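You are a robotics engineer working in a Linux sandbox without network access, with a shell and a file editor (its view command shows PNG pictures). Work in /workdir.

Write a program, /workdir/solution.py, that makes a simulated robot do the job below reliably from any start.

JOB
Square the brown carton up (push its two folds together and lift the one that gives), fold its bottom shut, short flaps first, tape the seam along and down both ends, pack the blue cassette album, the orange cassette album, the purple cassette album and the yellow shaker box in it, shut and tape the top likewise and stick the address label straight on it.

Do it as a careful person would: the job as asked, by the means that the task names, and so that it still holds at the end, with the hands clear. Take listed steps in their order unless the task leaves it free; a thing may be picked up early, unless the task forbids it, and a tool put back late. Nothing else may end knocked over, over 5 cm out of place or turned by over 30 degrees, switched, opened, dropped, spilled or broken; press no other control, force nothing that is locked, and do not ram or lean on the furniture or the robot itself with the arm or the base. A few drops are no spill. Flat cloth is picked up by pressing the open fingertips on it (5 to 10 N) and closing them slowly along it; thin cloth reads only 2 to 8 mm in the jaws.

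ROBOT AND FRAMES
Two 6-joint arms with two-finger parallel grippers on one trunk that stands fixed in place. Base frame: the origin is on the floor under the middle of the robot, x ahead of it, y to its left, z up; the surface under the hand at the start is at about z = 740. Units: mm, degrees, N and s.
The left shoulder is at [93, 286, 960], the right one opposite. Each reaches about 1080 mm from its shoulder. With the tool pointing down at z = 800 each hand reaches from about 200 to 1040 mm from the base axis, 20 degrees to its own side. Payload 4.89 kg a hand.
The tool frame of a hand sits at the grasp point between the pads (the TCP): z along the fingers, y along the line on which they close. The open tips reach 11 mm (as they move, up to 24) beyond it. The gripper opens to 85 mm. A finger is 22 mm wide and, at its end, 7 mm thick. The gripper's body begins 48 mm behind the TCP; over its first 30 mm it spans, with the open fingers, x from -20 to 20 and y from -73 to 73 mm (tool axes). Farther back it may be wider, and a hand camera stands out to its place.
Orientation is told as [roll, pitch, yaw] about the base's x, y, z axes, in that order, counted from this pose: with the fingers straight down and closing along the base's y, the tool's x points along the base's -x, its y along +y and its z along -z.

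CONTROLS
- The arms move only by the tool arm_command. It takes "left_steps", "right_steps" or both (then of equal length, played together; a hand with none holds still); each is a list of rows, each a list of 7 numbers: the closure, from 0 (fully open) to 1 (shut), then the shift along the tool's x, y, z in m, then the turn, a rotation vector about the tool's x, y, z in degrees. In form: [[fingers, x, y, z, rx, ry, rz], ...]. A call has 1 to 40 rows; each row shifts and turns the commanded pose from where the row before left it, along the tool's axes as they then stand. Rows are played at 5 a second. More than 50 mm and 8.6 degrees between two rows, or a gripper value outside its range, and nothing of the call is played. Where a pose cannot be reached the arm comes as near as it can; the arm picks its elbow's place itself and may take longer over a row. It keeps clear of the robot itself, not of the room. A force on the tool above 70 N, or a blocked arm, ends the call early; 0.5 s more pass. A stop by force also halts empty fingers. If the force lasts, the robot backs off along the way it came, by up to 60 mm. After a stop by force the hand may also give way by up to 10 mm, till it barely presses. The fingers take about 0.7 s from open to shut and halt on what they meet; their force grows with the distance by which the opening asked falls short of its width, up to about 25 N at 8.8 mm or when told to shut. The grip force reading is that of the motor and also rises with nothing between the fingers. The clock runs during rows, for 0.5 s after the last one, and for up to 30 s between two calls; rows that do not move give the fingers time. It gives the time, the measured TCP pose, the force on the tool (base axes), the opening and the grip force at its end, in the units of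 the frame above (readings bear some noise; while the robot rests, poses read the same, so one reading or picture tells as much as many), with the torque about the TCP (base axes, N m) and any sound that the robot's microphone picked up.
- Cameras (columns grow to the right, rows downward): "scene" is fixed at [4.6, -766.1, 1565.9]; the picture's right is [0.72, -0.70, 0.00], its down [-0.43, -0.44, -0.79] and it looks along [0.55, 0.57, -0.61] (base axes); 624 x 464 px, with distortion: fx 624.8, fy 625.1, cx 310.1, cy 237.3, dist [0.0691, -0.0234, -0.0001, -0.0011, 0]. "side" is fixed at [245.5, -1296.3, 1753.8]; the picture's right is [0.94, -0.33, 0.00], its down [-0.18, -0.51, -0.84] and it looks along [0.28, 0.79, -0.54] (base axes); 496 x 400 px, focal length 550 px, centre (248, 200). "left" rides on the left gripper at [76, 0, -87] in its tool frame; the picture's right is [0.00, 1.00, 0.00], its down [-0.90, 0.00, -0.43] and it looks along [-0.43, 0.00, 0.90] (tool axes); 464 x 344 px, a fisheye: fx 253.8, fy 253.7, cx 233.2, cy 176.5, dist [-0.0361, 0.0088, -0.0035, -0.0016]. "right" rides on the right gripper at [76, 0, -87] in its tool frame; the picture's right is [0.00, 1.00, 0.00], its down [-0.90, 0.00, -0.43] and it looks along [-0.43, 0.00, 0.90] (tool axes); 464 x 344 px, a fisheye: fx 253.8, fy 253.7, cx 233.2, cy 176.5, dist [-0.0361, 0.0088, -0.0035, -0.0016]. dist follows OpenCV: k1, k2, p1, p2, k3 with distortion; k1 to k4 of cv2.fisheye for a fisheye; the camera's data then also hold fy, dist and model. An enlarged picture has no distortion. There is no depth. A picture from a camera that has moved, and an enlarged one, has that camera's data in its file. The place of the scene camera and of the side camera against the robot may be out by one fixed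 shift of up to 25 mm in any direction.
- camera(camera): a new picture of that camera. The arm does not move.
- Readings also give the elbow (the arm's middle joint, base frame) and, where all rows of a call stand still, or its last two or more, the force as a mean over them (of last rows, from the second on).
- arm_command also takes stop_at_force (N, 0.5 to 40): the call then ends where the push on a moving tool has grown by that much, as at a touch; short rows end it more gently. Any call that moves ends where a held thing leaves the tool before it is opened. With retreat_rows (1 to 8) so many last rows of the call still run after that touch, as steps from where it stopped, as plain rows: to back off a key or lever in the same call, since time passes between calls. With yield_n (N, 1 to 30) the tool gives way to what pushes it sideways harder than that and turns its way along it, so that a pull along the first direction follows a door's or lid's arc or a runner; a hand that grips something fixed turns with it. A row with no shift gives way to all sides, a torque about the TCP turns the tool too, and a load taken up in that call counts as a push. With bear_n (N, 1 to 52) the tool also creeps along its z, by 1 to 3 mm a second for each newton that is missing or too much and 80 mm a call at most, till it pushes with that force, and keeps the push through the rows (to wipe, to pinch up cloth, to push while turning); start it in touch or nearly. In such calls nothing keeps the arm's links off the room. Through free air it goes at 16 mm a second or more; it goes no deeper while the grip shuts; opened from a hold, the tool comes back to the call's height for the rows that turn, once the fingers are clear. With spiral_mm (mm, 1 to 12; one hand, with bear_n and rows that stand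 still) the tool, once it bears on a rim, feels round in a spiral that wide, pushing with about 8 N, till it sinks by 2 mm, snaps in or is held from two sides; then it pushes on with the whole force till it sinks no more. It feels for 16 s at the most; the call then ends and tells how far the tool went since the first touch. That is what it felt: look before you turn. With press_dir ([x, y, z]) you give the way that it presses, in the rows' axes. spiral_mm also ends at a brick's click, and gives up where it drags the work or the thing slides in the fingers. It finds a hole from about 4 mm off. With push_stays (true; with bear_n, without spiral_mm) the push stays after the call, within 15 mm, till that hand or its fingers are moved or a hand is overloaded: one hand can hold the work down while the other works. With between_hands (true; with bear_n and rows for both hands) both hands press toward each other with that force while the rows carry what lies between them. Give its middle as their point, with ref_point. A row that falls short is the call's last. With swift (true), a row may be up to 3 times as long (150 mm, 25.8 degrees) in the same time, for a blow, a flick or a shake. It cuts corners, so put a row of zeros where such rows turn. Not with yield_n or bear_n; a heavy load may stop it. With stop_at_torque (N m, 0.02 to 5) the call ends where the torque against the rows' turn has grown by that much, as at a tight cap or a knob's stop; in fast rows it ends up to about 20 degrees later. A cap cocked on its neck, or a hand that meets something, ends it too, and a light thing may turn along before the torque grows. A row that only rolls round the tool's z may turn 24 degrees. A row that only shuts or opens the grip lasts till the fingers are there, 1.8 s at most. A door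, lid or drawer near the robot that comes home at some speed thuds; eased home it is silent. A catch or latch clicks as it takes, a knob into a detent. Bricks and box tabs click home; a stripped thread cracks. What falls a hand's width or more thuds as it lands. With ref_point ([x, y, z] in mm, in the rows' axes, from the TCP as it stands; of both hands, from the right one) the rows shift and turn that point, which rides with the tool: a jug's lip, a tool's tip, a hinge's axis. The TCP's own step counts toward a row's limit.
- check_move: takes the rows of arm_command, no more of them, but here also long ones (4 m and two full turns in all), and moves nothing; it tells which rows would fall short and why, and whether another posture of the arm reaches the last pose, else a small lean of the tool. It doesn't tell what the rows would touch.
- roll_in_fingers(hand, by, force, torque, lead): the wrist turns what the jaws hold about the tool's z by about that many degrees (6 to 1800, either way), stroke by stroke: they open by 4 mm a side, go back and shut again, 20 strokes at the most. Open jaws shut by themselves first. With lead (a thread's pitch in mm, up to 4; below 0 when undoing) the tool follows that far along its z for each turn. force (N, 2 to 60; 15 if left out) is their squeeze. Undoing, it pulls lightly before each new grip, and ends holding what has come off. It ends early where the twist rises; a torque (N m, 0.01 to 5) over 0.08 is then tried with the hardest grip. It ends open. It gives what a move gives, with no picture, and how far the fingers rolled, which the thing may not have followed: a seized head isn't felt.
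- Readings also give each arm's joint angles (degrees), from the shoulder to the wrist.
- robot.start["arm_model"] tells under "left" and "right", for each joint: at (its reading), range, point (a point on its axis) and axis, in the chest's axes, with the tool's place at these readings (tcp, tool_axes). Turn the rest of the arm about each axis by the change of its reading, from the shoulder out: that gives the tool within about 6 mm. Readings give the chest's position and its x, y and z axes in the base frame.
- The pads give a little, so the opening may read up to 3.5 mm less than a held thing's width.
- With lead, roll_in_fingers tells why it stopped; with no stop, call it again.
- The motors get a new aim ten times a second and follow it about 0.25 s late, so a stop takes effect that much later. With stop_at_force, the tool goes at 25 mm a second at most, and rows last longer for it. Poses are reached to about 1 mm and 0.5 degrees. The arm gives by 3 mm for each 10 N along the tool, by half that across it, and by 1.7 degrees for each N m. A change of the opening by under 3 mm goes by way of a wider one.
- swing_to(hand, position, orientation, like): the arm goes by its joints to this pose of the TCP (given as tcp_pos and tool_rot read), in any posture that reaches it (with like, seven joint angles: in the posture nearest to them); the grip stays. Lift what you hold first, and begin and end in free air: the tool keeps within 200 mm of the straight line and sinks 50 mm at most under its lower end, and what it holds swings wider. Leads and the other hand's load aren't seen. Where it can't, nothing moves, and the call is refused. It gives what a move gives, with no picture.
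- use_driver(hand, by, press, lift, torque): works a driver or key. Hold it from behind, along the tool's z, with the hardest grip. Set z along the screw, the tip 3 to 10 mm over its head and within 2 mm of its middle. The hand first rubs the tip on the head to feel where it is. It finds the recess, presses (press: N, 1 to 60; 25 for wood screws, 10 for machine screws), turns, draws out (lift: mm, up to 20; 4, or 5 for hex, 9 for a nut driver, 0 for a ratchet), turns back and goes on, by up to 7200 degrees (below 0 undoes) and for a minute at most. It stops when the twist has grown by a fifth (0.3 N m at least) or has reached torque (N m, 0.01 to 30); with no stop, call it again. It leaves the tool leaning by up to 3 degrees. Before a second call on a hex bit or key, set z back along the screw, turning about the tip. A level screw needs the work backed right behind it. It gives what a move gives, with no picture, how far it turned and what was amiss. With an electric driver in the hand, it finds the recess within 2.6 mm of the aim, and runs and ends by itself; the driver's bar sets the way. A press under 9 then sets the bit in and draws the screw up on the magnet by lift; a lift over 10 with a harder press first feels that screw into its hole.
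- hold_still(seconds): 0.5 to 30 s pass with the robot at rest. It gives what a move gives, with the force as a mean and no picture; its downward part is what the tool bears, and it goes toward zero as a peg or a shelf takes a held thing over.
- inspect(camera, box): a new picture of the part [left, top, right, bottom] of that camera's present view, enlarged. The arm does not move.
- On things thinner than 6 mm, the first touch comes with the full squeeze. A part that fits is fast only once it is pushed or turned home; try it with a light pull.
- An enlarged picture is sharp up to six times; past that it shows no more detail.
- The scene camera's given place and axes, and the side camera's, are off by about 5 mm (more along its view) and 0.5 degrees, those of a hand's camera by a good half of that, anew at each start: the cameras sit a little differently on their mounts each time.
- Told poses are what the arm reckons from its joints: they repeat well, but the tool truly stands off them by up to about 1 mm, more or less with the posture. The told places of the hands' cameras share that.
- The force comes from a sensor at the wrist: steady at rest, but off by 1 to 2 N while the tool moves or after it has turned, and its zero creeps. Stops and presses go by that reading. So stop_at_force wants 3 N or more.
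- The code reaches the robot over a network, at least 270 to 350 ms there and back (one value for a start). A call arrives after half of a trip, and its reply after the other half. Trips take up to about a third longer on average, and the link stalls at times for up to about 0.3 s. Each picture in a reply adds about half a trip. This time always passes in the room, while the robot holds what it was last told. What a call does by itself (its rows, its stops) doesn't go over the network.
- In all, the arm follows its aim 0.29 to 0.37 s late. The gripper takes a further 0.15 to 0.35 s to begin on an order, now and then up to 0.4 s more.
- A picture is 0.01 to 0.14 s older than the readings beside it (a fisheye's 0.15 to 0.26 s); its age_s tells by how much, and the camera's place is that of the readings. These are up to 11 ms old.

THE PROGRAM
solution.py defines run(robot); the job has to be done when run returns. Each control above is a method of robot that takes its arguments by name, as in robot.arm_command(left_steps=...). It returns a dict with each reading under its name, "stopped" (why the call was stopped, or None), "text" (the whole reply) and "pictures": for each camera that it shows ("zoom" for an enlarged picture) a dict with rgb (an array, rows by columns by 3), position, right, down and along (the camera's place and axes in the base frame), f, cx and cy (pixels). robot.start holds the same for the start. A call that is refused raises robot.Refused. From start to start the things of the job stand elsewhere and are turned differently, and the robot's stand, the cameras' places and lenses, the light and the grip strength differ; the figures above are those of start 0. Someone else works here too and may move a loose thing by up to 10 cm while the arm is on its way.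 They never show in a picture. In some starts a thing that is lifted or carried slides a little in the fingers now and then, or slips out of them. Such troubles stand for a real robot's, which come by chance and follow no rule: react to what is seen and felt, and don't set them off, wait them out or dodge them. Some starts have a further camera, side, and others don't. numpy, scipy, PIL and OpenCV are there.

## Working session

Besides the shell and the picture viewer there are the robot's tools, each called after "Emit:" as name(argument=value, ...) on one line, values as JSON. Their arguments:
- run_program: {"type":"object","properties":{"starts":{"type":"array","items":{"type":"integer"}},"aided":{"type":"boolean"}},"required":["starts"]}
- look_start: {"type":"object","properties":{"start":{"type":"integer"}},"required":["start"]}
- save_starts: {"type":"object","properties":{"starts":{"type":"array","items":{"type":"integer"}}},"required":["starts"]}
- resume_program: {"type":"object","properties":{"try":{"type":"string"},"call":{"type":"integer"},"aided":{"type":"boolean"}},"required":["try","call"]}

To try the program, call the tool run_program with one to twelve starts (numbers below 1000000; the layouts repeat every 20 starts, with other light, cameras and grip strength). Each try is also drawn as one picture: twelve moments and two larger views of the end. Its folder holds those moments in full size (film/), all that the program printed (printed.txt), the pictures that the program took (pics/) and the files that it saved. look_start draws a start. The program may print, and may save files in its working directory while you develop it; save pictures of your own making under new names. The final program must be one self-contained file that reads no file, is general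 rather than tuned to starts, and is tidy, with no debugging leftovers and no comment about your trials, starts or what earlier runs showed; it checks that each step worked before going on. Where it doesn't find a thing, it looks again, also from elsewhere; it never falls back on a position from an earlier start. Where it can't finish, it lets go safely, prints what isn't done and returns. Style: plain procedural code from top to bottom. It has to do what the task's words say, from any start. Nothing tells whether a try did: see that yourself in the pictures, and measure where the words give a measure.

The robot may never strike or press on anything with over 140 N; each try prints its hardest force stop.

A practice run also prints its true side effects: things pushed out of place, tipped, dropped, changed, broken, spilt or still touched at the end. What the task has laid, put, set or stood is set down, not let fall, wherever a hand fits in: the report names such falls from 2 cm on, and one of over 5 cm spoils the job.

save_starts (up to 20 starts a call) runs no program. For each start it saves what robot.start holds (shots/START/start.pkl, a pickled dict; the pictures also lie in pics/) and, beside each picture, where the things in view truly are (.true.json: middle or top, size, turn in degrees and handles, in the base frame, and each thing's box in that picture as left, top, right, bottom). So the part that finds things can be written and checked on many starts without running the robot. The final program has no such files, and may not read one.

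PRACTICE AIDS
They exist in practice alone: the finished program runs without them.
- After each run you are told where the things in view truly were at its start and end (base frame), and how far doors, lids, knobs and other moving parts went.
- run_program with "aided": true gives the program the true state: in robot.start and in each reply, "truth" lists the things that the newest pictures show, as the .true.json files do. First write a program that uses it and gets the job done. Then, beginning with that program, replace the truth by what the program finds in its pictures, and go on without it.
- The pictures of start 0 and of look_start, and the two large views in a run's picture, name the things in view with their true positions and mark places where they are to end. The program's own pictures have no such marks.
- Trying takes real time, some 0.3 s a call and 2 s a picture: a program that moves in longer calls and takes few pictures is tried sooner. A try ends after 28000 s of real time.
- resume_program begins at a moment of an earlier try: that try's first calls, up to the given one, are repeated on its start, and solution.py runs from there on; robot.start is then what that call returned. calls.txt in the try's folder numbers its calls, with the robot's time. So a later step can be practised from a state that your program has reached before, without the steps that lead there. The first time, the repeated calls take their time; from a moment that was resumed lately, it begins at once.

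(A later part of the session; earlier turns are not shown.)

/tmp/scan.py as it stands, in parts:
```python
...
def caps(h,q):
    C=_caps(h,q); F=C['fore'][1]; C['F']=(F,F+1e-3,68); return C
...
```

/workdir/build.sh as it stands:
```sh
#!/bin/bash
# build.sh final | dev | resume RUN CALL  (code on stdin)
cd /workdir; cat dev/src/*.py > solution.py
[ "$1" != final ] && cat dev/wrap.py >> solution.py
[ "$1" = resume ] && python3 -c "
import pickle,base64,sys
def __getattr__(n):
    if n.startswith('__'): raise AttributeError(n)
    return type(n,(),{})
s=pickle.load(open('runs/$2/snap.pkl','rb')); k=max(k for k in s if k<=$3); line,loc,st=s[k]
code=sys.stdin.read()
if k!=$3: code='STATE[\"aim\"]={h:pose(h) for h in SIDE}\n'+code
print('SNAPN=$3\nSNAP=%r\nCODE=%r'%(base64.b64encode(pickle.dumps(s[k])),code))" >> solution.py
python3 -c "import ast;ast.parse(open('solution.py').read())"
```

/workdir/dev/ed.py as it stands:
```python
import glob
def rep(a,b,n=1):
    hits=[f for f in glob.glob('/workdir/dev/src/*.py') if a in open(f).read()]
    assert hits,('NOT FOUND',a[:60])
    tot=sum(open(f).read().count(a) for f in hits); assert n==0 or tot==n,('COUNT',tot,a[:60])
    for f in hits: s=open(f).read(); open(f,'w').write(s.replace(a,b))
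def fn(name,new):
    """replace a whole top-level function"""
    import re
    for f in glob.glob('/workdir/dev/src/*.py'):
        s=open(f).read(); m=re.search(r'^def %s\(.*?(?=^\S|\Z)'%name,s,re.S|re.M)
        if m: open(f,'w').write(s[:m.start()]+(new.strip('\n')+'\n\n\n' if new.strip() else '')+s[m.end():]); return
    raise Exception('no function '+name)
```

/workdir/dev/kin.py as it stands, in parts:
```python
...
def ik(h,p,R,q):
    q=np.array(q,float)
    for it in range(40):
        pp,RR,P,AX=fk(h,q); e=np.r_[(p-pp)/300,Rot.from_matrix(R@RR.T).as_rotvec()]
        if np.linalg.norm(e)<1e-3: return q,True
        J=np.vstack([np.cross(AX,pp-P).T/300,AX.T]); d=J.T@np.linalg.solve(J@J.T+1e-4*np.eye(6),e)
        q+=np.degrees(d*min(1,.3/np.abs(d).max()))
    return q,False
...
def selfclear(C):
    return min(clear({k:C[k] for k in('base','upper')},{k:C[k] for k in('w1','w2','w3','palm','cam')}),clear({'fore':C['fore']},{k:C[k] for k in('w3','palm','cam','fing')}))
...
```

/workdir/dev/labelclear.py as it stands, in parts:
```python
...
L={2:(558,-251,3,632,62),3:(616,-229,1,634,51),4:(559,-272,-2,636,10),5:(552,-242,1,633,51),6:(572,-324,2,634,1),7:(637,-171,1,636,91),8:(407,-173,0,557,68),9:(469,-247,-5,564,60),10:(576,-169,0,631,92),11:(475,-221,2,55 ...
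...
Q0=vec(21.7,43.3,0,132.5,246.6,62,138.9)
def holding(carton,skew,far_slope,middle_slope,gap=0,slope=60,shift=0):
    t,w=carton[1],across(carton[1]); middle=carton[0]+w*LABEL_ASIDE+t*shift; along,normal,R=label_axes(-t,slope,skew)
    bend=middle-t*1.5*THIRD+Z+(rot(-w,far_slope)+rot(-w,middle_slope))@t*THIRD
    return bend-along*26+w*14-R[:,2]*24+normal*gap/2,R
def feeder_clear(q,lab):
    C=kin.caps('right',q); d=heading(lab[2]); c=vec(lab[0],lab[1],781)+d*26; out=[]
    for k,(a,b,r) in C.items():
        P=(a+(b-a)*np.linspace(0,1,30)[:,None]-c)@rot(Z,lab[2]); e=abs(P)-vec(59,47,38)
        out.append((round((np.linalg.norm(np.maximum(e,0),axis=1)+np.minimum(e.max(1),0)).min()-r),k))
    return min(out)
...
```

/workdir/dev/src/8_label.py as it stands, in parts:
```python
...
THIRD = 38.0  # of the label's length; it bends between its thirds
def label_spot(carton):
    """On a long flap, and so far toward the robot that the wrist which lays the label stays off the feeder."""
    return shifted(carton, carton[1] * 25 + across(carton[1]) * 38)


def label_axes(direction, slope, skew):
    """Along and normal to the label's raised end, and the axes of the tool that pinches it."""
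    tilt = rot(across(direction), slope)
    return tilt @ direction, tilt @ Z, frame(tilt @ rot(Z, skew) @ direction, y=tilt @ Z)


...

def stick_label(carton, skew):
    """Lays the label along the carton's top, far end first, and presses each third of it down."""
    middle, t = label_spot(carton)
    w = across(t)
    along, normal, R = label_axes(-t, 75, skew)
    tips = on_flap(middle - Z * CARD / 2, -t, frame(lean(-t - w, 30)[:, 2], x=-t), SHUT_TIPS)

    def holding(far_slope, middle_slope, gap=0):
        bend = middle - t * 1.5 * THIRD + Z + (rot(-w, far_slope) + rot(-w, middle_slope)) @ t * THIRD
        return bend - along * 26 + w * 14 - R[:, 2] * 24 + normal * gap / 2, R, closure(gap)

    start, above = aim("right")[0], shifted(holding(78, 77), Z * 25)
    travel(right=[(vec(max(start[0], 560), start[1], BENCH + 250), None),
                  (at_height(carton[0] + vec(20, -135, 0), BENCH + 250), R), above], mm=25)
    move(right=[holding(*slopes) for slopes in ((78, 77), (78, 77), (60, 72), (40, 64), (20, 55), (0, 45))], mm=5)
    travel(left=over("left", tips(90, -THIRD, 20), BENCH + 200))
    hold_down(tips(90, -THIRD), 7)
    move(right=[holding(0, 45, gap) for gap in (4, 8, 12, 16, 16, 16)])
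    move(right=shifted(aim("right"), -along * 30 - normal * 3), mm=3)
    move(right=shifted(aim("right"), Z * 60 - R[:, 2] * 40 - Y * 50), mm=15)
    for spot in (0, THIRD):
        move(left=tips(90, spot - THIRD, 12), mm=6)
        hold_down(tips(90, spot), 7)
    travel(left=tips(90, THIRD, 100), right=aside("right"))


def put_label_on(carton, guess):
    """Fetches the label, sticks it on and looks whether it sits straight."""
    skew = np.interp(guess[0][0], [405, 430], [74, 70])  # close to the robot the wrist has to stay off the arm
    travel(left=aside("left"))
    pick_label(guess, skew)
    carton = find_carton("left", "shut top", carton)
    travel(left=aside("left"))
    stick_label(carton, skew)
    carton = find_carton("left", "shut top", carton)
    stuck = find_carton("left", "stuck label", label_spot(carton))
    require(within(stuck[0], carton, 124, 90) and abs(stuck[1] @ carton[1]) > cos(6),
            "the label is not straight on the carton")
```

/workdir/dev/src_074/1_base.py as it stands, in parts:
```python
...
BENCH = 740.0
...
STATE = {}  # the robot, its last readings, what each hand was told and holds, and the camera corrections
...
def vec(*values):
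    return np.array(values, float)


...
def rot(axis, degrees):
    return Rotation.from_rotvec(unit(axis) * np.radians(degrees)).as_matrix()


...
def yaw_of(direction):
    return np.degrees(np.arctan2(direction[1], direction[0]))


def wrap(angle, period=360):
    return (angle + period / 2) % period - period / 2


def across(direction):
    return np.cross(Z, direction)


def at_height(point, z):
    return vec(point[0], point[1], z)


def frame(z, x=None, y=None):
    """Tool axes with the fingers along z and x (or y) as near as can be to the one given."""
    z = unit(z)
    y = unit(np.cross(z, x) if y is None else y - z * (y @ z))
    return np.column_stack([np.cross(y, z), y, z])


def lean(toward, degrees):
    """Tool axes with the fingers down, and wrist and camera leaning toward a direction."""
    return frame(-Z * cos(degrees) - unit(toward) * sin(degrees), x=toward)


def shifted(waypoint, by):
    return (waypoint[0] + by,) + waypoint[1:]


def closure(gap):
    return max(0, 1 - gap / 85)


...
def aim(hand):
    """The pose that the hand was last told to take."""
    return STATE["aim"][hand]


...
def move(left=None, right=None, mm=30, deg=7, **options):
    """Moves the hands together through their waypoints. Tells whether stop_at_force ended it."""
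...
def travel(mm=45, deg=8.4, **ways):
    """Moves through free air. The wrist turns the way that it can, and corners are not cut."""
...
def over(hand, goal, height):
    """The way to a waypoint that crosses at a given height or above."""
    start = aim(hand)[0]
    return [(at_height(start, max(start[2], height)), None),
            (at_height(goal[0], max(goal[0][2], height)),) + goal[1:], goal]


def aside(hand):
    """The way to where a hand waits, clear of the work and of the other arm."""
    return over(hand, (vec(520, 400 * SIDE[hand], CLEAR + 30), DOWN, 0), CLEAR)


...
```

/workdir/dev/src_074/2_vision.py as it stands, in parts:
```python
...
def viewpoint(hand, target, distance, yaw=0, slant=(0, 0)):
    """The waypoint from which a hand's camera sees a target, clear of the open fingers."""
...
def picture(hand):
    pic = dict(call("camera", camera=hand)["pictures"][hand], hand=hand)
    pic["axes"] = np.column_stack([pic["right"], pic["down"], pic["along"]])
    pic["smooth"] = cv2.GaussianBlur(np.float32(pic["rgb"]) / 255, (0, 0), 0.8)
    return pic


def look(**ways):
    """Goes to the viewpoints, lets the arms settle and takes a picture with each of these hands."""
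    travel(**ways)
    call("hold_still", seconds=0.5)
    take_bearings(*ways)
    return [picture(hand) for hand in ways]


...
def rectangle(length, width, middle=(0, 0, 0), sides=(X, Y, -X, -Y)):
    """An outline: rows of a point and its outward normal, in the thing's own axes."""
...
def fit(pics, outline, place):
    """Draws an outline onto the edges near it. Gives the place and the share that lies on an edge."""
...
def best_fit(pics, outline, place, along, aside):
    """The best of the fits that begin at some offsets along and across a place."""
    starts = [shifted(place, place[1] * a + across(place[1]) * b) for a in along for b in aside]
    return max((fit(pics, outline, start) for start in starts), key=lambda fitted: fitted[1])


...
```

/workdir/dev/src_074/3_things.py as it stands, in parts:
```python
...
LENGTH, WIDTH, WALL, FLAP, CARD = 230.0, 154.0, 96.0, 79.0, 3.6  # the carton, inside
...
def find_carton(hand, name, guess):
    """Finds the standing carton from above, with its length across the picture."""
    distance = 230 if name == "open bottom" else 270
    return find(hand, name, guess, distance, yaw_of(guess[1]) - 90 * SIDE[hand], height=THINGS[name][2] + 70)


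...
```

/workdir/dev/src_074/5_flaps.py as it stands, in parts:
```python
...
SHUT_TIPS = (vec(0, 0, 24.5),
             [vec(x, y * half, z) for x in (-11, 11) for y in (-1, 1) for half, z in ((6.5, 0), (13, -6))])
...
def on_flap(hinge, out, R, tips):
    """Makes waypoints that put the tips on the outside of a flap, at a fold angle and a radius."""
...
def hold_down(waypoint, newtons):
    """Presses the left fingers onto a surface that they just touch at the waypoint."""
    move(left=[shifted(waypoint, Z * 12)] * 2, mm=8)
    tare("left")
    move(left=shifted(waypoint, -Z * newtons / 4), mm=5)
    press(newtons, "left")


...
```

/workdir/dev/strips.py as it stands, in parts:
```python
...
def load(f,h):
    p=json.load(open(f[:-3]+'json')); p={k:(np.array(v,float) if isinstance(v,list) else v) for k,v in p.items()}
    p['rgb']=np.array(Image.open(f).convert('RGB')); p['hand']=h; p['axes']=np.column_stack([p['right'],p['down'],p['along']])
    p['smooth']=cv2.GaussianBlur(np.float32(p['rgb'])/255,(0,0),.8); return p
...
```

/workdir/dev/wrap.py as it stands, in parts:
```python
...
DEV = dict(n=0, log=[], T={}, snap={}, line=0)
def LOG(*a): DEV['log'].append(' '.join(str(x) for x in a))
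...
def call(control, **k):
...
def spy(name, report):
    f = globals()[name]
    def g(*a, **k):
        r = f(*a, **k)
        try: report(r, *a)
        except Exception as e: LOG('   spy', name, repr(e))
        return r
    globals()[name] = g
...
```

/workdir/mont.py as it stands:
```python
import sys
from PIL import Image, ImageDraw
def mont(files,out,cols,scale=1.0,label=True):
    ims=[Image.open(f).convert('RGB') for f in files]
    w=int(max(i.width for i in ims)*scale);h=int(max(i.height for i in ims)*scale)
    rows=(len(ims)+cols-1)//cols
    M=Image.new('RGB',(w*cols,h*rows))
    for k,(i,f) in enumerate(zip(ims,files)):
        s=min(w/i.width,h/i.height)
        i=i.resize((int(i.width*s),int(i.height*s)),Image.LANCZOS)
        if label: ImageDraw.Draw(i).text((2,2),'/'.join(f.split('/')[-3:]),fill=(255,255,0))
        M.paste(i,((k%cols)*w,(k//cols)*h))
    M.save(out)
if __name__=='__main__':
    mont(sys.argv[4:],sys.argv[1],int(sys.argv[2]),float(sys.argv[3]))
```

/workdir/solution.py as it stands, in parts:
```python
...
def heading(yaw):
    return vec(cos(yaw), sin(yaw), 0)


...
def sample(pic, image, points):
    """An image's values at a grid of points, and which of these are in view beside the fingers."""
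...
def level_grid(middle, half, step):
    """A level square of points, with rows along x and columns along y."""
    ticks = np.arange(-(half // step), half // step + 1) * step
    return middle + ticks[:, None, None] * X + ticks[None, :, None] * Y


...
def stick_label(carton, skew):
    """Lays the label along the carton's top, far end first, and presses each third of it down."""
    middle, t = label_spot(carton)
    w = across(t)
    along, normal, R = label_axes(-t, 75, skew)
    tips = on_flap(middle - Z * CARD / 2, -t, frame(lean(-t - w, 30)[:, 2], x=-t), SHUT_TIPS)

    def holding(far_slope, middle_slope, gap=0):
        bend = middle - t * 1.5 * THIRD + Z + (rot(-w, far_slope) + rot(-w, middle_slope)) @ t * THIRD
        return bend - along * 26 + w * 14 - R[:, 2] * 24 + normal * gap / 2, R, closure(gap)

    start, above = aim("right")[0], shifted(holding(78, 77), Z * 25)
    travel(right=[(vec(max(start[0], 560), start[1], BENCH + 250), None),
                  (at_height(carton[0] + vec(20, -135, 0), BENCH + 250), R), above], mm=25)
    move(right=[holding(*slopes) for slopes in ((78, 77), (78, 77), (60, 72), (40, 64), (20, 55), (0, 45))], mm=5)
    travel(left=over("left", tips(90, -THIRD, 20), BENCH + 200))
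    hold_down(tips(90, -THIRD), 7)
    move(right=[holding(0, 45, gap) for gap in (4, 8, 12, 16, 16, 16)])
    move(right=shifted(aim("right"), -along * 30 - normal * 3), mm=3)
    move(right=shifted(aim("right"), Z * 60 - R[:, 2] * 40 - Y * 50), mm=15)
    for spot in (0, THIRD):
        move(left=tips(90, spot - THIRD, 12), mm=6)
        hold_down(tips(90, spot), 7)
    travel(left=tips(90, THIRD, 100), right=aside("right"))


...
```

Emit:
resume_program(try="074_start125", call=318, aided=true)

```text
start 125: the program ran to its end; ended at 883 s after 15 calls; force stops 0; side effects: to label is still touched; picture: runs/076_start125/film.png
truly, at the start (base frame, mm): brown carton middle [626.0, 129.0, 742.0], turned -100.0 degrees; blue cassette album middle [620.0, 421.0, 780.0], turned 14.0 degrees; brown carton inside top [584.0, 136.0, 821.0], turned -100.0 degrees; orange cassette album middle [599.0, 492.0, 780.0], turned 16.0 degrees; purple cassette album middle [579.0, 563.0, 780.0], turned 18.0 degrees; yellow shaker box middle [651.0, 349.0, 778.0], turned 20.0 degrees; address label middle [552.0, -242.0, 819.0], turned -89.0 degrees; brown carton back wall middle [600.0, -24.0, 751.0], turned to 178.0 degrees (shut 90.0, open 0.0); brown carton back bottom flap middle [513.0, -9.0, 751.0], turned to 0.0 degrees (shut 90.0, open 0.0); label feeder middle [578.0, -242.0, 781.0], turned -89.0 degrees; brown carton back top flap middle [686.0, -39.0, 751.0], turned to 0.0 degrees (shut 90.0, open 0.0); order tray middle [609.0, 459.0, 746.0], turned 16.0 degrees; brown carton front bottom flap middle [539.0, 143.0, 742.0], turned to 0.0 degrees (shut 90.0, open 0.0); brown carton left wall middle [632.0, 166.0, 748.0], turned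 to 2.0 degrees (shut 90.0, open 0.0); brown carton left bottom flap middle [549.0, 180.0, 748.0], turned to 0.0 degrees (shut 90.0, open 0.0); brown carton front top flap middle [712.0, 114.0, 742.0], turned to 0.0 degrees (shut 90.0, open 0.0)
truly, at the end (base frame, mm): brown carton middle [594.0, -18.0, 790.0], turned 152.0 degrees; address label middle [606.0, 27.0, 873.0], turned -109.0 degrees; brown carton front top flap middle [612.0, 17.0, 838.0], turned to 89.8 degrees (shut 90.0, open 0.0); brown carton right top flap middle [561.0, 89.0, 834.0], turned to 89.7 degrees (shut 90.0, open 0.0); brown carton back top flap middle [647.0, 89.0, 838.0], turned to 89.9 degrees (shut 90.0, open 0.0); brown carton right wall middle [526.0, 107.0, 790.0], turned to 89.0 degrees (shut 90.0, open 0.0); brown carton left top flap middle [698.0, 17.0, 834.0], turned to 89.7 degrees (shut 90.0, open 0.0); brown carton back wall middle [665.0, 124.0, 790.0], turned to 91.0 degrees (shut 90.0, open 0.0); brown carton left wall middle [733.0, -1.0, 790.0], turned to 89.0 degrees (shut 90.0, open 0.0); label feeder middle [578.0, -242.0, 781.0], turned -89.0 degrees; order tray middle [609.0, 459.0, 746.0], turned 16.0 degrees; packing tray middle [638.0, -313.0, 744.0], turned -89.0 degrees; carton leaflet middle [949.0, -25.0, 873.0], turned -92.0 degrees; red tape gun middle [630.0, -381.0, 773.0], turned 0.0 degrees
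truly, parts that move: brown carton back wall turns from 90 (shut) to 0 (open) degrees: 178 at the start, 91 to 178 on the way, 91 at the end; brown carton back bottom flap turns from 90 (shut) to 0 (open) degrees: 0 at the start, 0 to 0 on the way, 0 at the end; brown carton back top flap turns from 90 (shut) to 0 (open) degrees: 0 at the start, 0 to 90 on the way, 89.9 at the end; brown carton front bottom flap turns from 90 (shut) to 0 (open) degrees: 0 at the start, 0 to 0 on the way, 0 at the end; brown carton left wall turns from 90 (shut) to 0 (open) degrees: 2 at the start, 2 to 89 on the way, 89 at the end; brown carton left bottom flap turns from 90 (shut) to 0 (open) degrees: 0 at the start, 0 to 0 on the way, 0 at the end; brown carton front top flap turns from 90 (shut) to 0 (open) degrees: 0 at the start, 0 to 89.8 on the way, 89.8 at the end; brown carton left top flap turns from 90 (shut) to 0 (open) degrees: 89.7 at the start, 89.7 to 89.7 on the way, 89.7 at the end
start [(-86.0, [511.0, -243.0, 921.0], array([-34.7,  -8.3,  52.3]))] [{'name': 'address label', 'centre': [511.0, -243.0, 921.0], 'size': [76.0, 114.0, 0.0], 'yaw': -86.0, 'tilt': 59, 'foot_top_z': [872.0, 970.0]}]
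-117.57406113742216
above [(-112.0, [623.0, 11.0, 921.0], array([-36.5,  -5.5,  51.9]))] 
10s [(-110.0, [622.0, 11.0, 921.0], array([-36.5,  -6.4,  51.5]))] 
(78, 77) [(-109.0, [624.0, 12.0, 897.0], array([-36.6,  -4.1,  51.5]))] 
(60, 72) [(-109.0, [617.0, 17.0, 894.0], array([-35.9,   1.4,  52.4]))] 
(40, 64) [(-109.0, [611.0, 21.0, 889.0], array([-31.8,  11.1,  52.4]))] 
(20, 55) [(-109.0, [608.0, 25.0, 882.0], array([-26.3,  19.4,  52.6]))] 
(0, 45) [(-108.0, [605.0, 27.0, 873.0], array([-19.3,  25.3,  49.9]))] 
calls 325 clock 882.4
```

```bash
cd /workdir && python3 - <<'E'
import sys; sys.path.insert(0,'dev')
from ed import *
rep('''def stick_label(carton, skew):''','''def label_twist(edge, t):
    """The hanging label slowly twists in the pinch. Looks down on its upper edge to see by how many degrees."""
    pics = look(left=viewpoint("left", edge, 200, yaw_of(t) - 90, 0.27 * t))
    seen, share = fit(pics, rectangle(0, 50, (0, -13, 0), (X,)), (edge, t))
    return np.clip(wrap(yaw_of(seen[1]) - yaw_of(t)), -10, 10) if share > 0.8 else 0


def stick_label(carton, skew):''')
rep('''    def holding(far_slope, middle_slope, gap=0):''','''    def holding(far_slope, middle_slope, gap=0):''')
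rep("return bend - along * 26 + w * 14 - R[:, 2] * 24 + normal * gap / 2, R, closure(gap)","return bend + turn @ (w * 14 - along * 26 - R[:, 2] * 24 + normal * gap / 2), turn @ R, closure(gap)")
rep('''    start, above = aim("right")[0], shifted''','''    turn = np.eye(3)
    start, above = aim("right")[0], shifted''')
rep('''R), above], mm=25)
''','''R), above], mm=25)
    turn = rot(Z, -label_twist(above[0] + R[:, 2] * 24 - w * 14 - along * 12, t))
''')
rep('''    carton = find_carton("left", "shut top", carton)
    travel(left=aside("left"))
    stick_label''','''    carton = find_carton("left", "shut top", carton)
    travel(left=shifted(aim("left"), Z * 80 - across(carton[1]) * 40))
    stick_label''')
rep('''    travel(left=over("left", tips(90, -THIRD, 20), BENCH + 200))''','''    travel(left=[shifted(aim("left"), -w * 110), shifted(tips(90, -THIRD, 80), -w * 100), tips(90, -THIRD, 20)])''')
E
cat >> dev/wrap.py <<'E'
spy('label_twist', lambda r, *a: LOG('   TWIST %.1f q%.2f off %.1f' % (r, DEV['share'], (DEV['last'][0] - a[0]) @ a[1])))
E
grep -n -A12 "^def on_flap" dev/src/5_flaps.py; ls dev/*.py; sed -n 1,30p dev/labelclear.py | cut -c1-200
```

```text
10:def on_flap(hinge, out, R, tips):
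11-    """Makes waypoints that put the tips on the outside of a flap, at a fold angle and a radius."""
12-    def waypoint(angle, radius, lift=0):
13-        along, normal = Z * cos(angle) - out * sin(angle), Z * sin(angle) + out * cos(angle)
14-        stand_off = CARD / 2 + lift - min(normal @ R @ corner for corner in tips[1])
15-        return hinge + along * radius + normal * stand_off - R @ tips[0], R, int(tips is SHUT_TIPS)
16-    return waypoint
17-
18-
19-def hold_down(waypoint, newtons):
20-    """Presses the left fingers onto a surface that they just touch at the waypoint."""
21-    move(left=[shifted(waypoint, Z * 12)] * 2, mm=8)
22-    tare("left")
dev/contrast.py
dev/ed.py
dev/ends.py
dev/env.py
dev/fake.py
dev/final_066.py
dev/flaplib.py
dev/fliplib.py
dev/grasps.py
dev/grid.py
dev/gunlib.py
dev/hues.py
dev/jitter.py
dev/keep.py
dev/kin.py
dev/label_see_attempt.py
dev/labelclear.py
dev/lamp.py
dev/lay.py
dev/lib0.py
dev/margins.py
dev/moved.py
dev/off.py
dev/packed.py
dev/packed2.py
dev/packlib.py
dev/roomy.py
dev/shifts.py
dev/shutfit.py
dev/strips.py
dev/wrap.py
import sys; sys.path.insert(0,'/workdir/dev')
import kin
from keep import *
# layout: label x,y,yaw ; carton x,y
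L={2:(558,-251,3,632,62),3:(616,-229,1,634,51),4:(559,-272,-2,636,10),5:(552,-242,1,633,51),6:(572,-324,2,634,1),7:(637,-171,1,636,91),8:(407,-173,0,557,68),9:(469,-247,-5,564,60),10:(576,-169,0,631,9
LABEL_ASIDE=38
Q0=vec(21.7,43.3,0,132.5,246.6,62,138.9)
def holding(carton,skew,far_slope,middle_slope,gap=0,slope=60,shift=0):
    t,w=carton[1],across(carton[1]); middle=carton[0]+w*LABEL_ASIDE+t*shift; along,normal,R=label_axes(-t,slope,skew)
    bend=middle-t*1.5*THIRD+Z+(rot(-w,far_slope)+rot(-w,middle_slope))@t*THIRD
    return bend-along*26+w*14-R[:,2]*24+normal*gap/2,R
def feeder_clear(q,lab):
    C=kin.caps('right',q); d=heading(lab[2]); c=vec(lab[0],lab[1],781)+d*26; out=[]
    for k,(a,b,r) in C.items():
        P=(a+(b-a)*np.linspace(0,1,30)[:,None]-c)@rot(Z,lab[2]); e=abs(P)-vec(59,47,38)
        out.append((round((np.linalg.norm(np.maximum(e,0),axis=1)+np.minimum(e.max(1),0)).min()-r),k))
    return min(out)
if __name__=='__main__':
    for l,v in sorted(L.items()):
        carton=(vec(v[3],v[4],840),heading(152)); skew=np.interp(v[0],[405,430],[74,70]); s=''
        for st in ((20,44),(0,32)):
            q,ok=kin.ik('right',*holding(carton,skew,*st),Q0); P=kin.fk('right',q)[2]; s+=' %s'%(feeder_clear(q,v),)
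        print(l,s,'F',np.int32(P[4]),'W1',np.int32(P[5]),'q6 %.0f'%q[5],'self',kin.selfclear(kin.caps('right',q))[0])
```

```bash
cd /workdir && python3 - <<'E'
import sys; sys.path.insert(0,'dev')
from ed import *
rep('''    travel(left=shifted(aim("left"), Z * 80 - across(carton[1]) * 40))
''','')
fn('stick_label','''def stick_label(carton, skew):
    """Lays the label along the carton's top, far end first, and presses each third of it down."""
    middle, t = label_spot(carton)
    w = across(t)
    along, normal, R = label_axes(-t, 75, skew)
    tips = on_flap(middle - Z * CARD / 2, -t, frame(lean(-t - w, 30)[:, 2], x=-t), SHUT_TIPS)

    def upper_bend(far_slope, middle_slope):
        return middle - t * 1.5 * THIRD + Z + (rot(-w, far_slope) + rot(-w, middle_slope)) @ t * THIRD

    def holding(*slopes, gap=0):
        return upper_bend(*slopes) - along * 26 + w * 14 - R[:, 2] * 24 + normal * gap / 2, R, closure(gap)

    start, above = aim("right")[0], shifted(holding(78, 77), Z * 25)
    travel(right=[(vec(max(start[0], 560), start[1], BENCH + 250), None),
                  (at_height(carton[0] + vec(20, -135, 0), BENCH + 250), R), above], mm=25)
    twist = label_twist(upper_bend(78, 77) + Z * 25 - along * THIRD, t)
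    along, normal, R = label_axes(rot(Z, -twist) @ -t, 75, skew)
    move(right=[holding(*slopes) for slopes in ((78, 77), (78, 77), (60, 72), (40, 64), (20, 55), (0, 45))], mm=5)
    travel(left=over("left", tips(90, -THIRD, 20), BENCH + 200))
    hold_down(tips(90, -THIRD), 7)
    move(right=[holding(0, 45, gap=gap) for gap in (4, 8, 12, 16, 16, 16)])
    move(right=shifted(aim("right"), -along * 30 - normal * 3), mm=3)
    move(right=shifted(aim("right"), Z * 60 - R[:, 2] * 40 - Y * 50), mm=15)
    for spot in (0, THIRD):
        move(left=tips(90, spot - THIRD, 12), mm=6)
        hold_down(tips(90, spot), 7)
    travel(left=tips(90, THIRD, 100), right=aside("right"))
''')
E
grep -E "^31[4-8] " runs/074_start125/log.txt | cut -c1-90
./build.sh resume 074_start125 318 <<'E'
carton = find_carton("left", "shut top", carton)
stick_label(carton, skew)
carton = find_carton("left", "shut top", carton)
stuck = find_carton("left", "stuck label", label_spot(carton))
print([l for l in DEV['log'] if 'TWIST' in l], yaw_of(stuck[1])-yaw_of(carton[1]), stuck[0]-label_spot(carton)[0])
E
```

```text
314 841s pick_label:1343<put_label_on:1379 r[ 485 -282  965] F[ 0.3  0.3 -0.5] o0.3 g33
315 846s find:547<find_carton:570 l[ 653  100 1009] F[1.2 1.3 0.7] o85.3 g0
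317 pic left find:547<find_carton:570
318 852s put_label_on:1381 l[ 521  400 1090] F[0.3 0.2 0.2] o85.3 g0
```

Emit:
resume_program(try="074_start125", call=318)

```text
start 125: the program ran to its end; ended at 930 s after 35 calls; force stops 0; side effects: none; picture: runs/077_start125/film.png
truly, at the start (base frame, mm): brown carton middle [626.0, 129.0, 742.0], turned -100.0 degrees; blue cassette album middle [620.0, 421.0, 780.0], turned 14.0 degrees; brown carton inside top [584.0, 136.0, 821.0], turned -100.0 degrees; orange cassette album middle [599.0, 492.0, 780.0], turned 16.0 degrees; purple cassette album middle [579.0, 563.0, 780.0], turned 18.0 degrees; yellow shaker box middle [651.0, 349.0, 778.0], turned 20.0 degrees; address label middle [552.0, -242.0, 819.0], turned -89.0 degrees; brown carton back wall middle [600.0, -24.0, 751.0], turned to 178.0 degrees (shut 90.0, open 0.0); brown carton back bottom flap middle [513.0, -9.0, 751.0], turned to 0.0 degrees (shut 90.0, open 0.0); label feeder middle [578.0, -242.0, 781.0], turned -89.0 degrees; brown carton back top flap middle [686.0, -39.0, 751.0], turned to 0.0 degrees (shut 90.0, open 0.0); order tray middle [609.0, 459.0, 746.0], turned 16.0 degrees; brown carton front bottom flap middle [539.0, 143.0, 742.0], turned to 0.0 degrees (shut 90.0, open 0.0); brown carton left wall middle [632.0, 166.0, 748.0], turned to 2.0 degrees (shut 90.0, open 0.0); brown carton left bottom flap middle [549.0, 180.0, 748.0], turned to 0.0 degrees (shut 90.0, open 0.0); brown carton front top flap middle [712.0, 114.0, 742.0], turned to 0.0 degrees (shut 90.0, open 0.0)
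truly, at the end (base frame, mm): brown carton middle [594.0, -18.0, 790.0], turned 152.0 degrees; address label middle [591.0, 30.0, 840.0], turned -119.0 degrees; brown carton back top flap middle [647.0, 89.0, 838.0], turned to 89.8 degrees (shut 90.0, open 0.0); brown carton front top flap middle [612.0, 17.0, 838.0], turned to 89.8 degrees (shut 90.0, open 0.0); brown carton right top flap middle [561.0, 89.0, 834.0], turned to 89.7 degrees (shut 90.0, open 0.0); brown carton left top flap middle [698.0, 17.0, 834.0], turned to 89.7 degrees (shut 90.0, open 0.0); brown carton back wall middle [665.0, 124.0, 790.0], turned to 91.0 degrees (shut 90.0, open 0.0); brown carton right wall middle [526.0, 107.0, 790.0], turned to 89.0 degrees (shut 90.0, open 0.0); brown carton left wall middle [733.0, -1.0, 790.0], turned to 89.0 degrees (shut 90.0, open 0.0); red tape gun middle [630.0, -381.0, 773.0], turned 0.0 degrees; label feeder middle [578.0, -242.0, 781.0], turned -89.0 degrees; packing tray middle [638.0, -313.0, 744.0], turned -89.0 degrees; carton leaflet middle [949.0, -25.0, 873.0], turned -92.0 degrees
truly, parts that move: brown carton back wall turns from 90 (shut) to 0 (open) degrees: 178 at the start, 91 to 178 on the way, 91 at the end; brown carton back bottom flap turns from 90 (shut) to 0 (open) degrees: 0 at the start, 0 to 0 on the way, 0 at the end; brown carton back top flap turns from 90 (shut) to 0 (open) degrees: 0 at the start, 0 to 90 on the way, 89.8 at the end; brown carton front bottom flap turns from 90 (shut) to 0 (open) degrees: 0 at the start, 0 to 0 on the way, 0 at the end; brown carton left wall turns from 90 (shut) to 0 (open) degrees: 2 at the start, 2 to 89 on the way, 89 at the end; brown carton left bottom flap turns from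 90 (shut) to 0 (open) degrees: 0 at the start, 0 to 0 on the way, 0 at the end; brown carton front top flap turns from 90 (shut) to 0 (open) degrees: 0 at the start, 0 to 89.8 on the way, 89.8 at the end; brown carton left top flap turns from 90 (shut) to 0 (open) degrees: 89.7 at the start, 89.7 to 89.7 on the way, 89.7 at the end
['   TWIST 0.8 q1.00 off 3.0'] -0.9980566390477179 [ 1.1 -0.8  0. ]
calls 353 clock 929.2
```

```bash
cd /workdir && f=$(ls runs/077_start125/pics/*left.png | sed -n '2p;4p'); python3 mont.py /tmp/m.png 2 1.4 $f; grep -E "stick_label" runs/077_start125/log.txt | head -12 | cut -c1-140
```

```text
== after call 321 line 2 ['stick_label:1370']
322 865s stick_label:1370 r[600 -18 973] F[ 0.1 -1.4 -0.4] o0.3 g34
323 867s label_twist:1351<stick_label:1372 l[ 664   52 1071] F[0.2 1.  1.4] o85.3 g0
325 pic left label_twist:1351<stick_label:1372
326 874s stick_label:1374 r[556   6 900] F[ 0.4 -0.7  0.3] o0.3 g33
327 880s stick_label:1375 l[634  16 887] F[0.8 0.9 2.6] o0.0 g30
328 881s hold_down:839<stick_label:1376 l[634  17 879] F[0.8 1.3 2.4] o0.0 g30
329 882s hold_down:841<stick_label:1376 l[634  17 867] F[0.3 1.3 5. ] o0.0 g30
332 887s stick_label:1377 r[562   2 903] F[-0.1 -0.5 -0.5] o16.0 g0
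333 890s stick_label:1378 r[553   8 931] F[ 0.  -1.  -0.1] o16.0 g0
334 893s stick_label:1379 r[ 532  -74 1005] F[-0.1 -0.7  0.2] o16.0 g0
335 894s stick_label:1381 l[634  17 880] F[0.5 1.4 1.5] o0.0 g30
```

View /tmp/m.png

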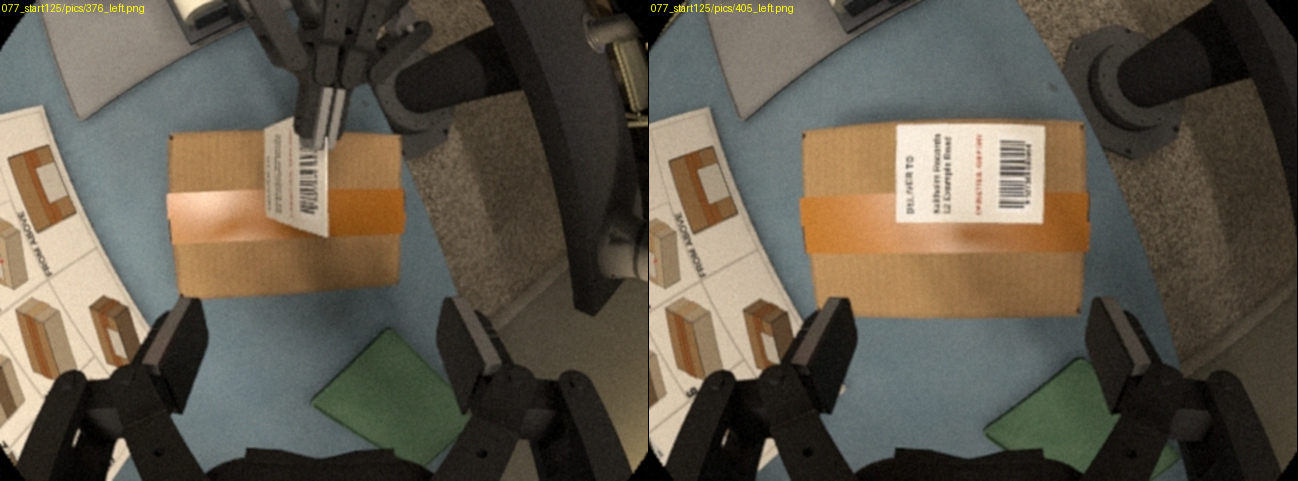

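```bash
cd /workdir && ./build.sh resume 074_start125 318 <<'E'
middle, t = label_spot(carton)
w = across(t)
along, normal, R = label_axes(-t, 75, skew)
bend = middle - t * 1.5 * THIRD + Z*26 + (rot(-w, 78) + rot(-w, 77)) @ t * THIRD
above=(bend - along * 26 + w * 14 - R[:, 2] * 24, R, 1)
start= aim("right")[0]; edge=bend-along*THIRD
travel(right=[(vec(max(start[0], 560), start[1], BENCH + 250), None),(at_height(carton[0] + vec(20, -135, 0), BENCH + 250), R), above], mm=25)
travel(left=viewpoint("left", edge, 200, yaw_of(t) - 90, 0.27 * t))
for k in range(24):
    if k>=8: call('hold_still',seconds=1.5)
    pic=picture('left')
    seen, share = fit([pic], rectangle(0, 50, (0, -13, 0), (X,)), (edge, t))
    lo, sl = best_fit([pic], rectangle(0, 76, (0, 0, 0), (-X,)), (edge+along*114, t),(0,6,12),(0,))
    print('%.0f: %.0f %.1f %.1f'%(STATE['readings']['clock'], DEV['T']['address label']['yaw']-yaw_of(w), yaw_of(seen[1])-yaw_of(t), yaw_of(lo[1])-yaw_of(t)), end=' | ')
E
```

```text
(no output)
```

Emit:
resume_program(try="074_start125", call=318, aided=true)

```text
start 125: the program ran to its end; ended at 915 s after 42 calls; force stops 0; side effects: to label is still touched; picture: runs/078_start125/film.png
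truly, at the start (base frame, mm): brown carton middle [626.0, 129.0, 742.0], turned -100.0 degrees; blue cassette album middle [620.0, 421.0, 780.0], turned 14.0 degrees; brown carton inside top [584.0, 136.0, 821.0], turned -100.0 degrees; orange cassette album middle [599.0, 492.0, 780.0], turned 16.0 degrees; purple cassette album middle [579.0, 563.0, 780.0], turned 18.0 degrees; yellow shaker box middle [651.0, 349.0, 778.0], turned 20.0 degrees; address label middle [552.0, -242.0, 819.0], turned -89.0 degrees; brown carton back wall middle [600.0, -24.0, 751.0], turned to 178.0 degrees (shut 90.0, open 0.0); brown carton back bottom flap middle [513.0, -9.0, 751.0], turned to 0.0 degrees (shut 90.0, open 0.0); label feeder middle [578.0, -242.0, 781.0], turned -89.0 degrees; brown carton back top flap middle [686.0, -39.0, 751.0], turned to 0.0 degrees (shut 90.0, open 0.0); order tray middle [609.0, 459.0, 746.0], turned 16.0 degrees; brown carton front bottom flap middle [539.0, 143.0, 742.0], turned to 0.0 degrees (shut 90.0, open 0.0); brown carton left wall middle [632.0, 166.0, 748.0], turned to 2.0 degrees (shut 90.0, open 0.0); brown carton left bottom flap middle [549.0, 180.0, 748.0], turned to 0.0 degrees (shut 90.0, open 0.0); brown carton front top flap middle [712.0, 114.0, 742.0], turned to 0.0 degrees (shut 90.0, open 0.0)
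truly, at the end (base frame, mm): brown carton middle [594.0, -18.0, 790.0], turned 152.0 degrees; address label middle [622.0, 11.0, 921.0], turned -110.0 degrees; brown carton front top flap middle [612.0, 17.0, 838.0], turned to 89.8 degrees (shut 90.0, open 0.0); brown carton left top flap middle [698.0, 17.0, 834.0], turned to 89.7 degrees (shut 90.0, open 0.0); brown carton back top flap middle [647.0, 89.0, 838.0], turned to 90.0 degrees (shut 90.0, open 0.0); brown carton right top flap middle [561.0, 89.0, 834.0], turned to 89.7 degrees (shut 90.0, open 0.0); brown carton left wall middle [733.0, -1.0, 790.0], turned to 89.0 degrees (shut 90.0, open 0.0); brown carton right wall middle [526.0, 107.0, 790.0], turned to 89.0 degrees (shut 90.0, open 0.0); brown carton back wall middle [665.0, 124.0, 790.0], turned to 91.0 degrees (shut 90.0, open 0.0); label feeder middle [578.0, -242.0, 781.0], turned -89.0 degrees; carton leaflet middle [949.0, -25.0, 873.0], turned -92.0 degrees; packing tray middle [638.0, -313.0, 744.0], turned -89.0 degrees; red tape gun middle [630.0, -381.0, 773.0], turned 0.0 degrees
truly, parts that move: brown carton back wall turns from 90 (shut) to 0 (open) degrees: 178 at the start, 91 to 178 on the way, 91 at the end; brown carton back bottom flap turns from 90 (shut) to 0 (open) degrees: 0 at the start, 0 to 0 on the way, 0 at the end; brown carton back top flap turns from 90 (shut) to 0 (open) degrees: 0 at the start, 0 to 90 on the way, 90 at the end; brown carton front bottom flap turns from 90 (shut) to 0 (open) degrees: 0 at the start, 0 to 0 on the way, 0 at the end; brown carton left wall turns from 90 (shut) to 0 (open) degrees: 2 at the start, 2 to 89 on the way, 89 at the end; brown carton left bottom flap turns from 90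 (shut) to 0 (open) degrees: 0 at the start, 0 to 0 on the way, 0 at the end; brown carton front top flap turns from 90 (shut) to 0 (open) degrees: 0 at the start, 0 to 89.8 on the way, 89.8 at the end; brown carton left top flap turns from 90 (shut) to 0 (open) degrees: 89.7 at the start, 89.7 to 89.7 on the way, 89.7 at the end
861: 7 6.4 6.1 | 861: 7 6.2 6.3 | 861: 7 6.4 6.4 | 861: 7 6.5 6.5 | 861: 7 6.5 6.4 | 861: 7 6.7 6.4 | 861: 7 6.4 6.5 | 861: 7 6.5 5.8 | 869: 8 6.8 6.6 | 872: 8 7.6 7.4 | 875: 9 8.2 8.1 | 878: 9 -5.9 8.4 | 881: 9 8.3 8.1 | 884: 9 8.2 8.1 | 887: 9 8.2 8.0 | 890: 9 8.1 7.8 | 893: 9 7.9 7.7 | 896: 9 -6.9 7.7 | 899: 9 8.3 7.7 | 902: 9 8.0 7.6 | 905: 9 8.0 7.7 | 908: 9 7.9 7.6 | 911: 8 7.9 7.7 | 914: 8 7.9 7.6 | calls 360 clock 913.8
```

```bash
cd /workdir && python3 - <<'E'
import sys; sys.path.insert(0,'dev')
from ed import *
fn('label_twist','''def label_twist(edge, t):
    """The hanging label may twist in the pinch. Looks down on its lower edge to see by how many degrees."""
    pic = look(left=viewpoint("left", edge, 310, yaw_of(t) - 90, 0.1 * t))[0]

    def sharpness(twist):
        patch = edge + level_grid(5 * X, 28, 0.5) @ rot(Z, yaw_of(t) + twist).T
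        return np.square(np.diff(sample(pic, pic["smooth"], patch)[0].mean(1), axis=0)).sum()

    return max(np.arange(-10, 10.1, 0.5), key=sharpness)
''')
rep('label_twist(upper_bend(78, 77) + Z * 25 - along * THIRD, t)','label_twist(middle - t * 1.5 * THIRD + Z * 25, t)')
rep('''    def upper_bend(far_slope, middle_slope):
        return middle - t * 1.5 * THIRD + Z + (rot(-w, far_slope) + rot(-w, middle_slope)) @ t * THIRD

    def holding(*slopes, gap=0):
        return upper_bend(*slopes) - along''','''    def holding(far_slope, middle_slope, gap=0):
        bend = far_end + Z + (rot(-w, far_slope) + rot(-w, middle_slope)) @ t * THIRD
        return bend - along''')
rep('label_twist(middle - t * 1.5 * THIRD + Z * 25, t)','label_twist(far_end + Z * 25, t)')
rep('''    w = across(t)
    along, normal, R = label_axes(-t, 75''','''    w, far_end = across(t), middle - t * 1.5 * THIRD
    along, normal, R = label_axes(-t, 75''')
rep('holding(0, 45, gap=gap)','holding(0, 45, gap)')
s=open('dev/wrap.py').read(); open('dev/wrap.py','w').write(s[:s.index("spy('label_twist'")]+"spy('label_twist', lambda r, *a: LOG('   TWIST %.1f' % r))\n")
E
./build.sh final; python3 - <<'E'
import json,glob,pickle
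from solution import *
from PIL import Image
STATE['mount']={'left':np.zeros(6)}
t=heading(152.4); edge=label_spot((vec(628.4,52.9,840),t))[0]-t*57+Z*25
import solution
for f in ['runs/077_start125/pics/376_left.png']+sorted(glob.glob('runs/078_start125/pics/*left.png')):
    p={k:(np.array(v) if isinstance(v,list) else v) for k,v in json.load(open(f[:-3]+'json')).items()}
    p.update(hand='left',axes=np.column_stack([p['right'],p['down'],p['along']]),smooth=cv2.GaussianBlur(np.float32(Image.open(f).convert('RGB'))/255,(0,0),0.8))
    solution.look=lambda **k:[p]
    print(label_twist(edge,t),end=' ')
E
cat > /tmp/lc.py <<'E'
import sys; sys.path.insert(0,'/workdir/dev')
from labelclear import *
for l,v in sorted(L.items()):
    carton=(vec(v[3],v[4],840),heading(152)); skew=np.interp(v[0],[405,430],[74,70]); s=''
    middle,t=label_spot(carton); w=across(t)
    for tw in (-6,0,10):
        along,normal,R=label_axes(rot(Z,-tw)@-t,75,skew)
        bend=middle-t*57+Z+(rot(-w,0)+rot(-w,45))@t*THIRD
        q,ok=kin.ik('right',bend-along*26+w*14-R[:,2]*24,R,Q0)
        s+=' | %d %d q6 %.0f %s'%(feeder_clear(q,v)[0],kin.selfclear(kin.caps('right',q))[0],q[5],'' if ok else 'X')
    print(l,s)
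E
echo; python3 /tmp/lc.py
```

```text
0.5 6.0 6.5 6.0 6.5 6.5 6.5 6.5 6.5 6.5 7.5 8.5 8.5 8.0 8.0 8.0 8.0 8.0 8.0 8.0 8.0 8.0 8.0 7.5 7.5 
0  | 150 45 q6 37  | 156 43 q6 44  | 166 41 q6 58 
1  | 38 38 q6 37  | 39 35 q6 45  | 44 36 q6 60 
2  | 75 46 q6 44  | 79 44 q6 52  | 86 45 q6 66 
3  | 107 45 q6 43  | 117 44 q6 51  | 136 44 q6 64 
4  | 91 45 q6 38  | 97 43 q6 45  | 103 42 q6 59 
5  | 75 45 q6 43  | 80 44 q6 51  | 84 44 q6 64 
6  | 106 45 q6 37  | 110 43 q6 44  | 118 41 q6 58 
7  | 107 46 q6 47  | 117 46 q6 55  | 135 47 q6 69 
8  | 8 37 q6 44  | 19 36 q6 53  | 24 39 q6 68 
9  | 53 41 q6 46  | 55 40 q6 54  | 57 42 q6 69 
10  | 82 46 q6 48  | 90 46 q6 55  | 100 47 q6 69 
11  | 70 41 q6 46  | 73 39 q6 54  | 73 41 q6 69 
12  | 71 44 q6 37  | 74 41 q6 45  | 80 40 q6 59 
13  | 39 41 q6 48  | 40 40 q6 56  | 39 42 q6 71 
14  | 142 45 q6 37  | 148 43 q6 44  | 158 41 q6 58 
15  | 59 44 q6 42  | 63 42 q6 50  | 65 42 q6 64 
16  | 49 45 q6 47  | 52 44 q6 55  | 54 45 q6 69 
17  | 71 41 q6 48  | 76 40 q6 56  | 77 42 q6 71 
18  | 121 45 q6 41  | 129 43 q6 48  | 137 43 q6 62 
19  | 25 38 q6 46  | 30 37 q6 55  | 33 40 q6 70 
```

```bash
cd /workdir && sed -i 's/np.arange(-10, 10.1, 0.5)/np.arange(-6, 10.1, 0.5)/' dev/src/8_label.py && ./build.sh final && awk 'length>120{print FILENAME": "FNR}' solution.py; ./build.sh dev; sed -n 40,95p dev/src/8_label.py
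```

```text
def label_twist(edge, t):
    """The hanging label may twist in the pinch. Looks down on its lower edge to see by how many degrees."""
    pic = look(left=viewpoint("left", edge, 310, yaw_of(t) - 90, 0.1 * t))[0]

    def sharpness(twist):
        patch = edge + level_grid(5 * X, 28, 0.5) @ rot(Z, yaw_of(t) + twist).T
        return np.square(np.diff(sample(pic, pic["smooth"], patch)[0].mean(1), axis=0)).sum()

    return max(np.arange(-6, 10.1, 0.5), key=sharpness)


def stick_label(carton, skew):
    """Lays the label along the carton's top, far end first, and presses each third of it down."""
    middle, t = label_spot(carton)
    w, far_end = across(t), middle - t * 1.5 * THIRD
    along, normal, R = label_axes(-t, 75, skew)
    tips = on_flap(middle - Z * CARD / 2, -t, frame(lean(-t - w, 30)[:, 2], x=-t), SHUT_TIPS)

    def holding(far_slope, middle_slope, gap=0):
        bend = far_end + Z + (rot(-w, far_slope) + rot(-w, middle_slope)) @ t * THIRD
        return bend - along * 26 + w * 14 - R[:, 2] * 24 + normal * gap / 2, R, closure(gap)

    start, above = aim("right")[0], shifted(holding(78, 77), Z * 25)
    travel(right=[(vec(max(start[0], 560), start[1], BENCH + 250), None),
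                  (at_height(carton[0] + vec(20, -135, 0), BENCH + 250), R), above], mm=25)
    twist = label_twist(far_end + Z * 25, t)
    along, normal, R = label_axes(rot(Z, -twist) @ -t, 75, skew)
    move(right=[holding(*slopes) for slopes in ((78, 77), (78, 77), (60, 72), (40, 64), (20, 55), (0, 45))], mm=5)
    travel(left=over("left", tips(90, -THIRD, 20), BENCH + 200))
    hold_down(tips(90, -THIRD), 7)
    move(right=[holding(0, 45, gap) for gap in (4, 8, 12, 16, 16, 16)])
    move(right=shifted(aim("right"), -along * 30 - normal * 3), mm=3)
    move(right=shifted(aim("right"), Z * 60 - R[:, 2] * 40 - Y * 50), mm=15)
    for spot in (0, THIRD):
        move(left=tips(90, spot - THIRD, 12), mm=6)
        hold_down(tips(90, spot), 7)
    travel(left=tips(90, THIRD, 100), right=aside("right"))


def put_label_on(carton, guess):
    """Fetches the label, sticks it on and looks whether it sits straight."""
    skew = np.interp(guess[0][0], [405, 430], [74, 70])  # close to the robot the wrist has to stay off the arm
    travel(left=aside("left"))
    pick_label(guess, skew)
    carton = find_carton("left", "shut top", carton)
    stick_label(carton, skew)
    carton = find_carton("left", "shut top", carton)
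    stuck = find_carton("left", "stuck label", label_spot(carton))
    require(within(stuck[0], carton, 124, 90) and abs(stuck[1] @ carton[1]) > cos(6),
            "the label is not straight on the carton")
```

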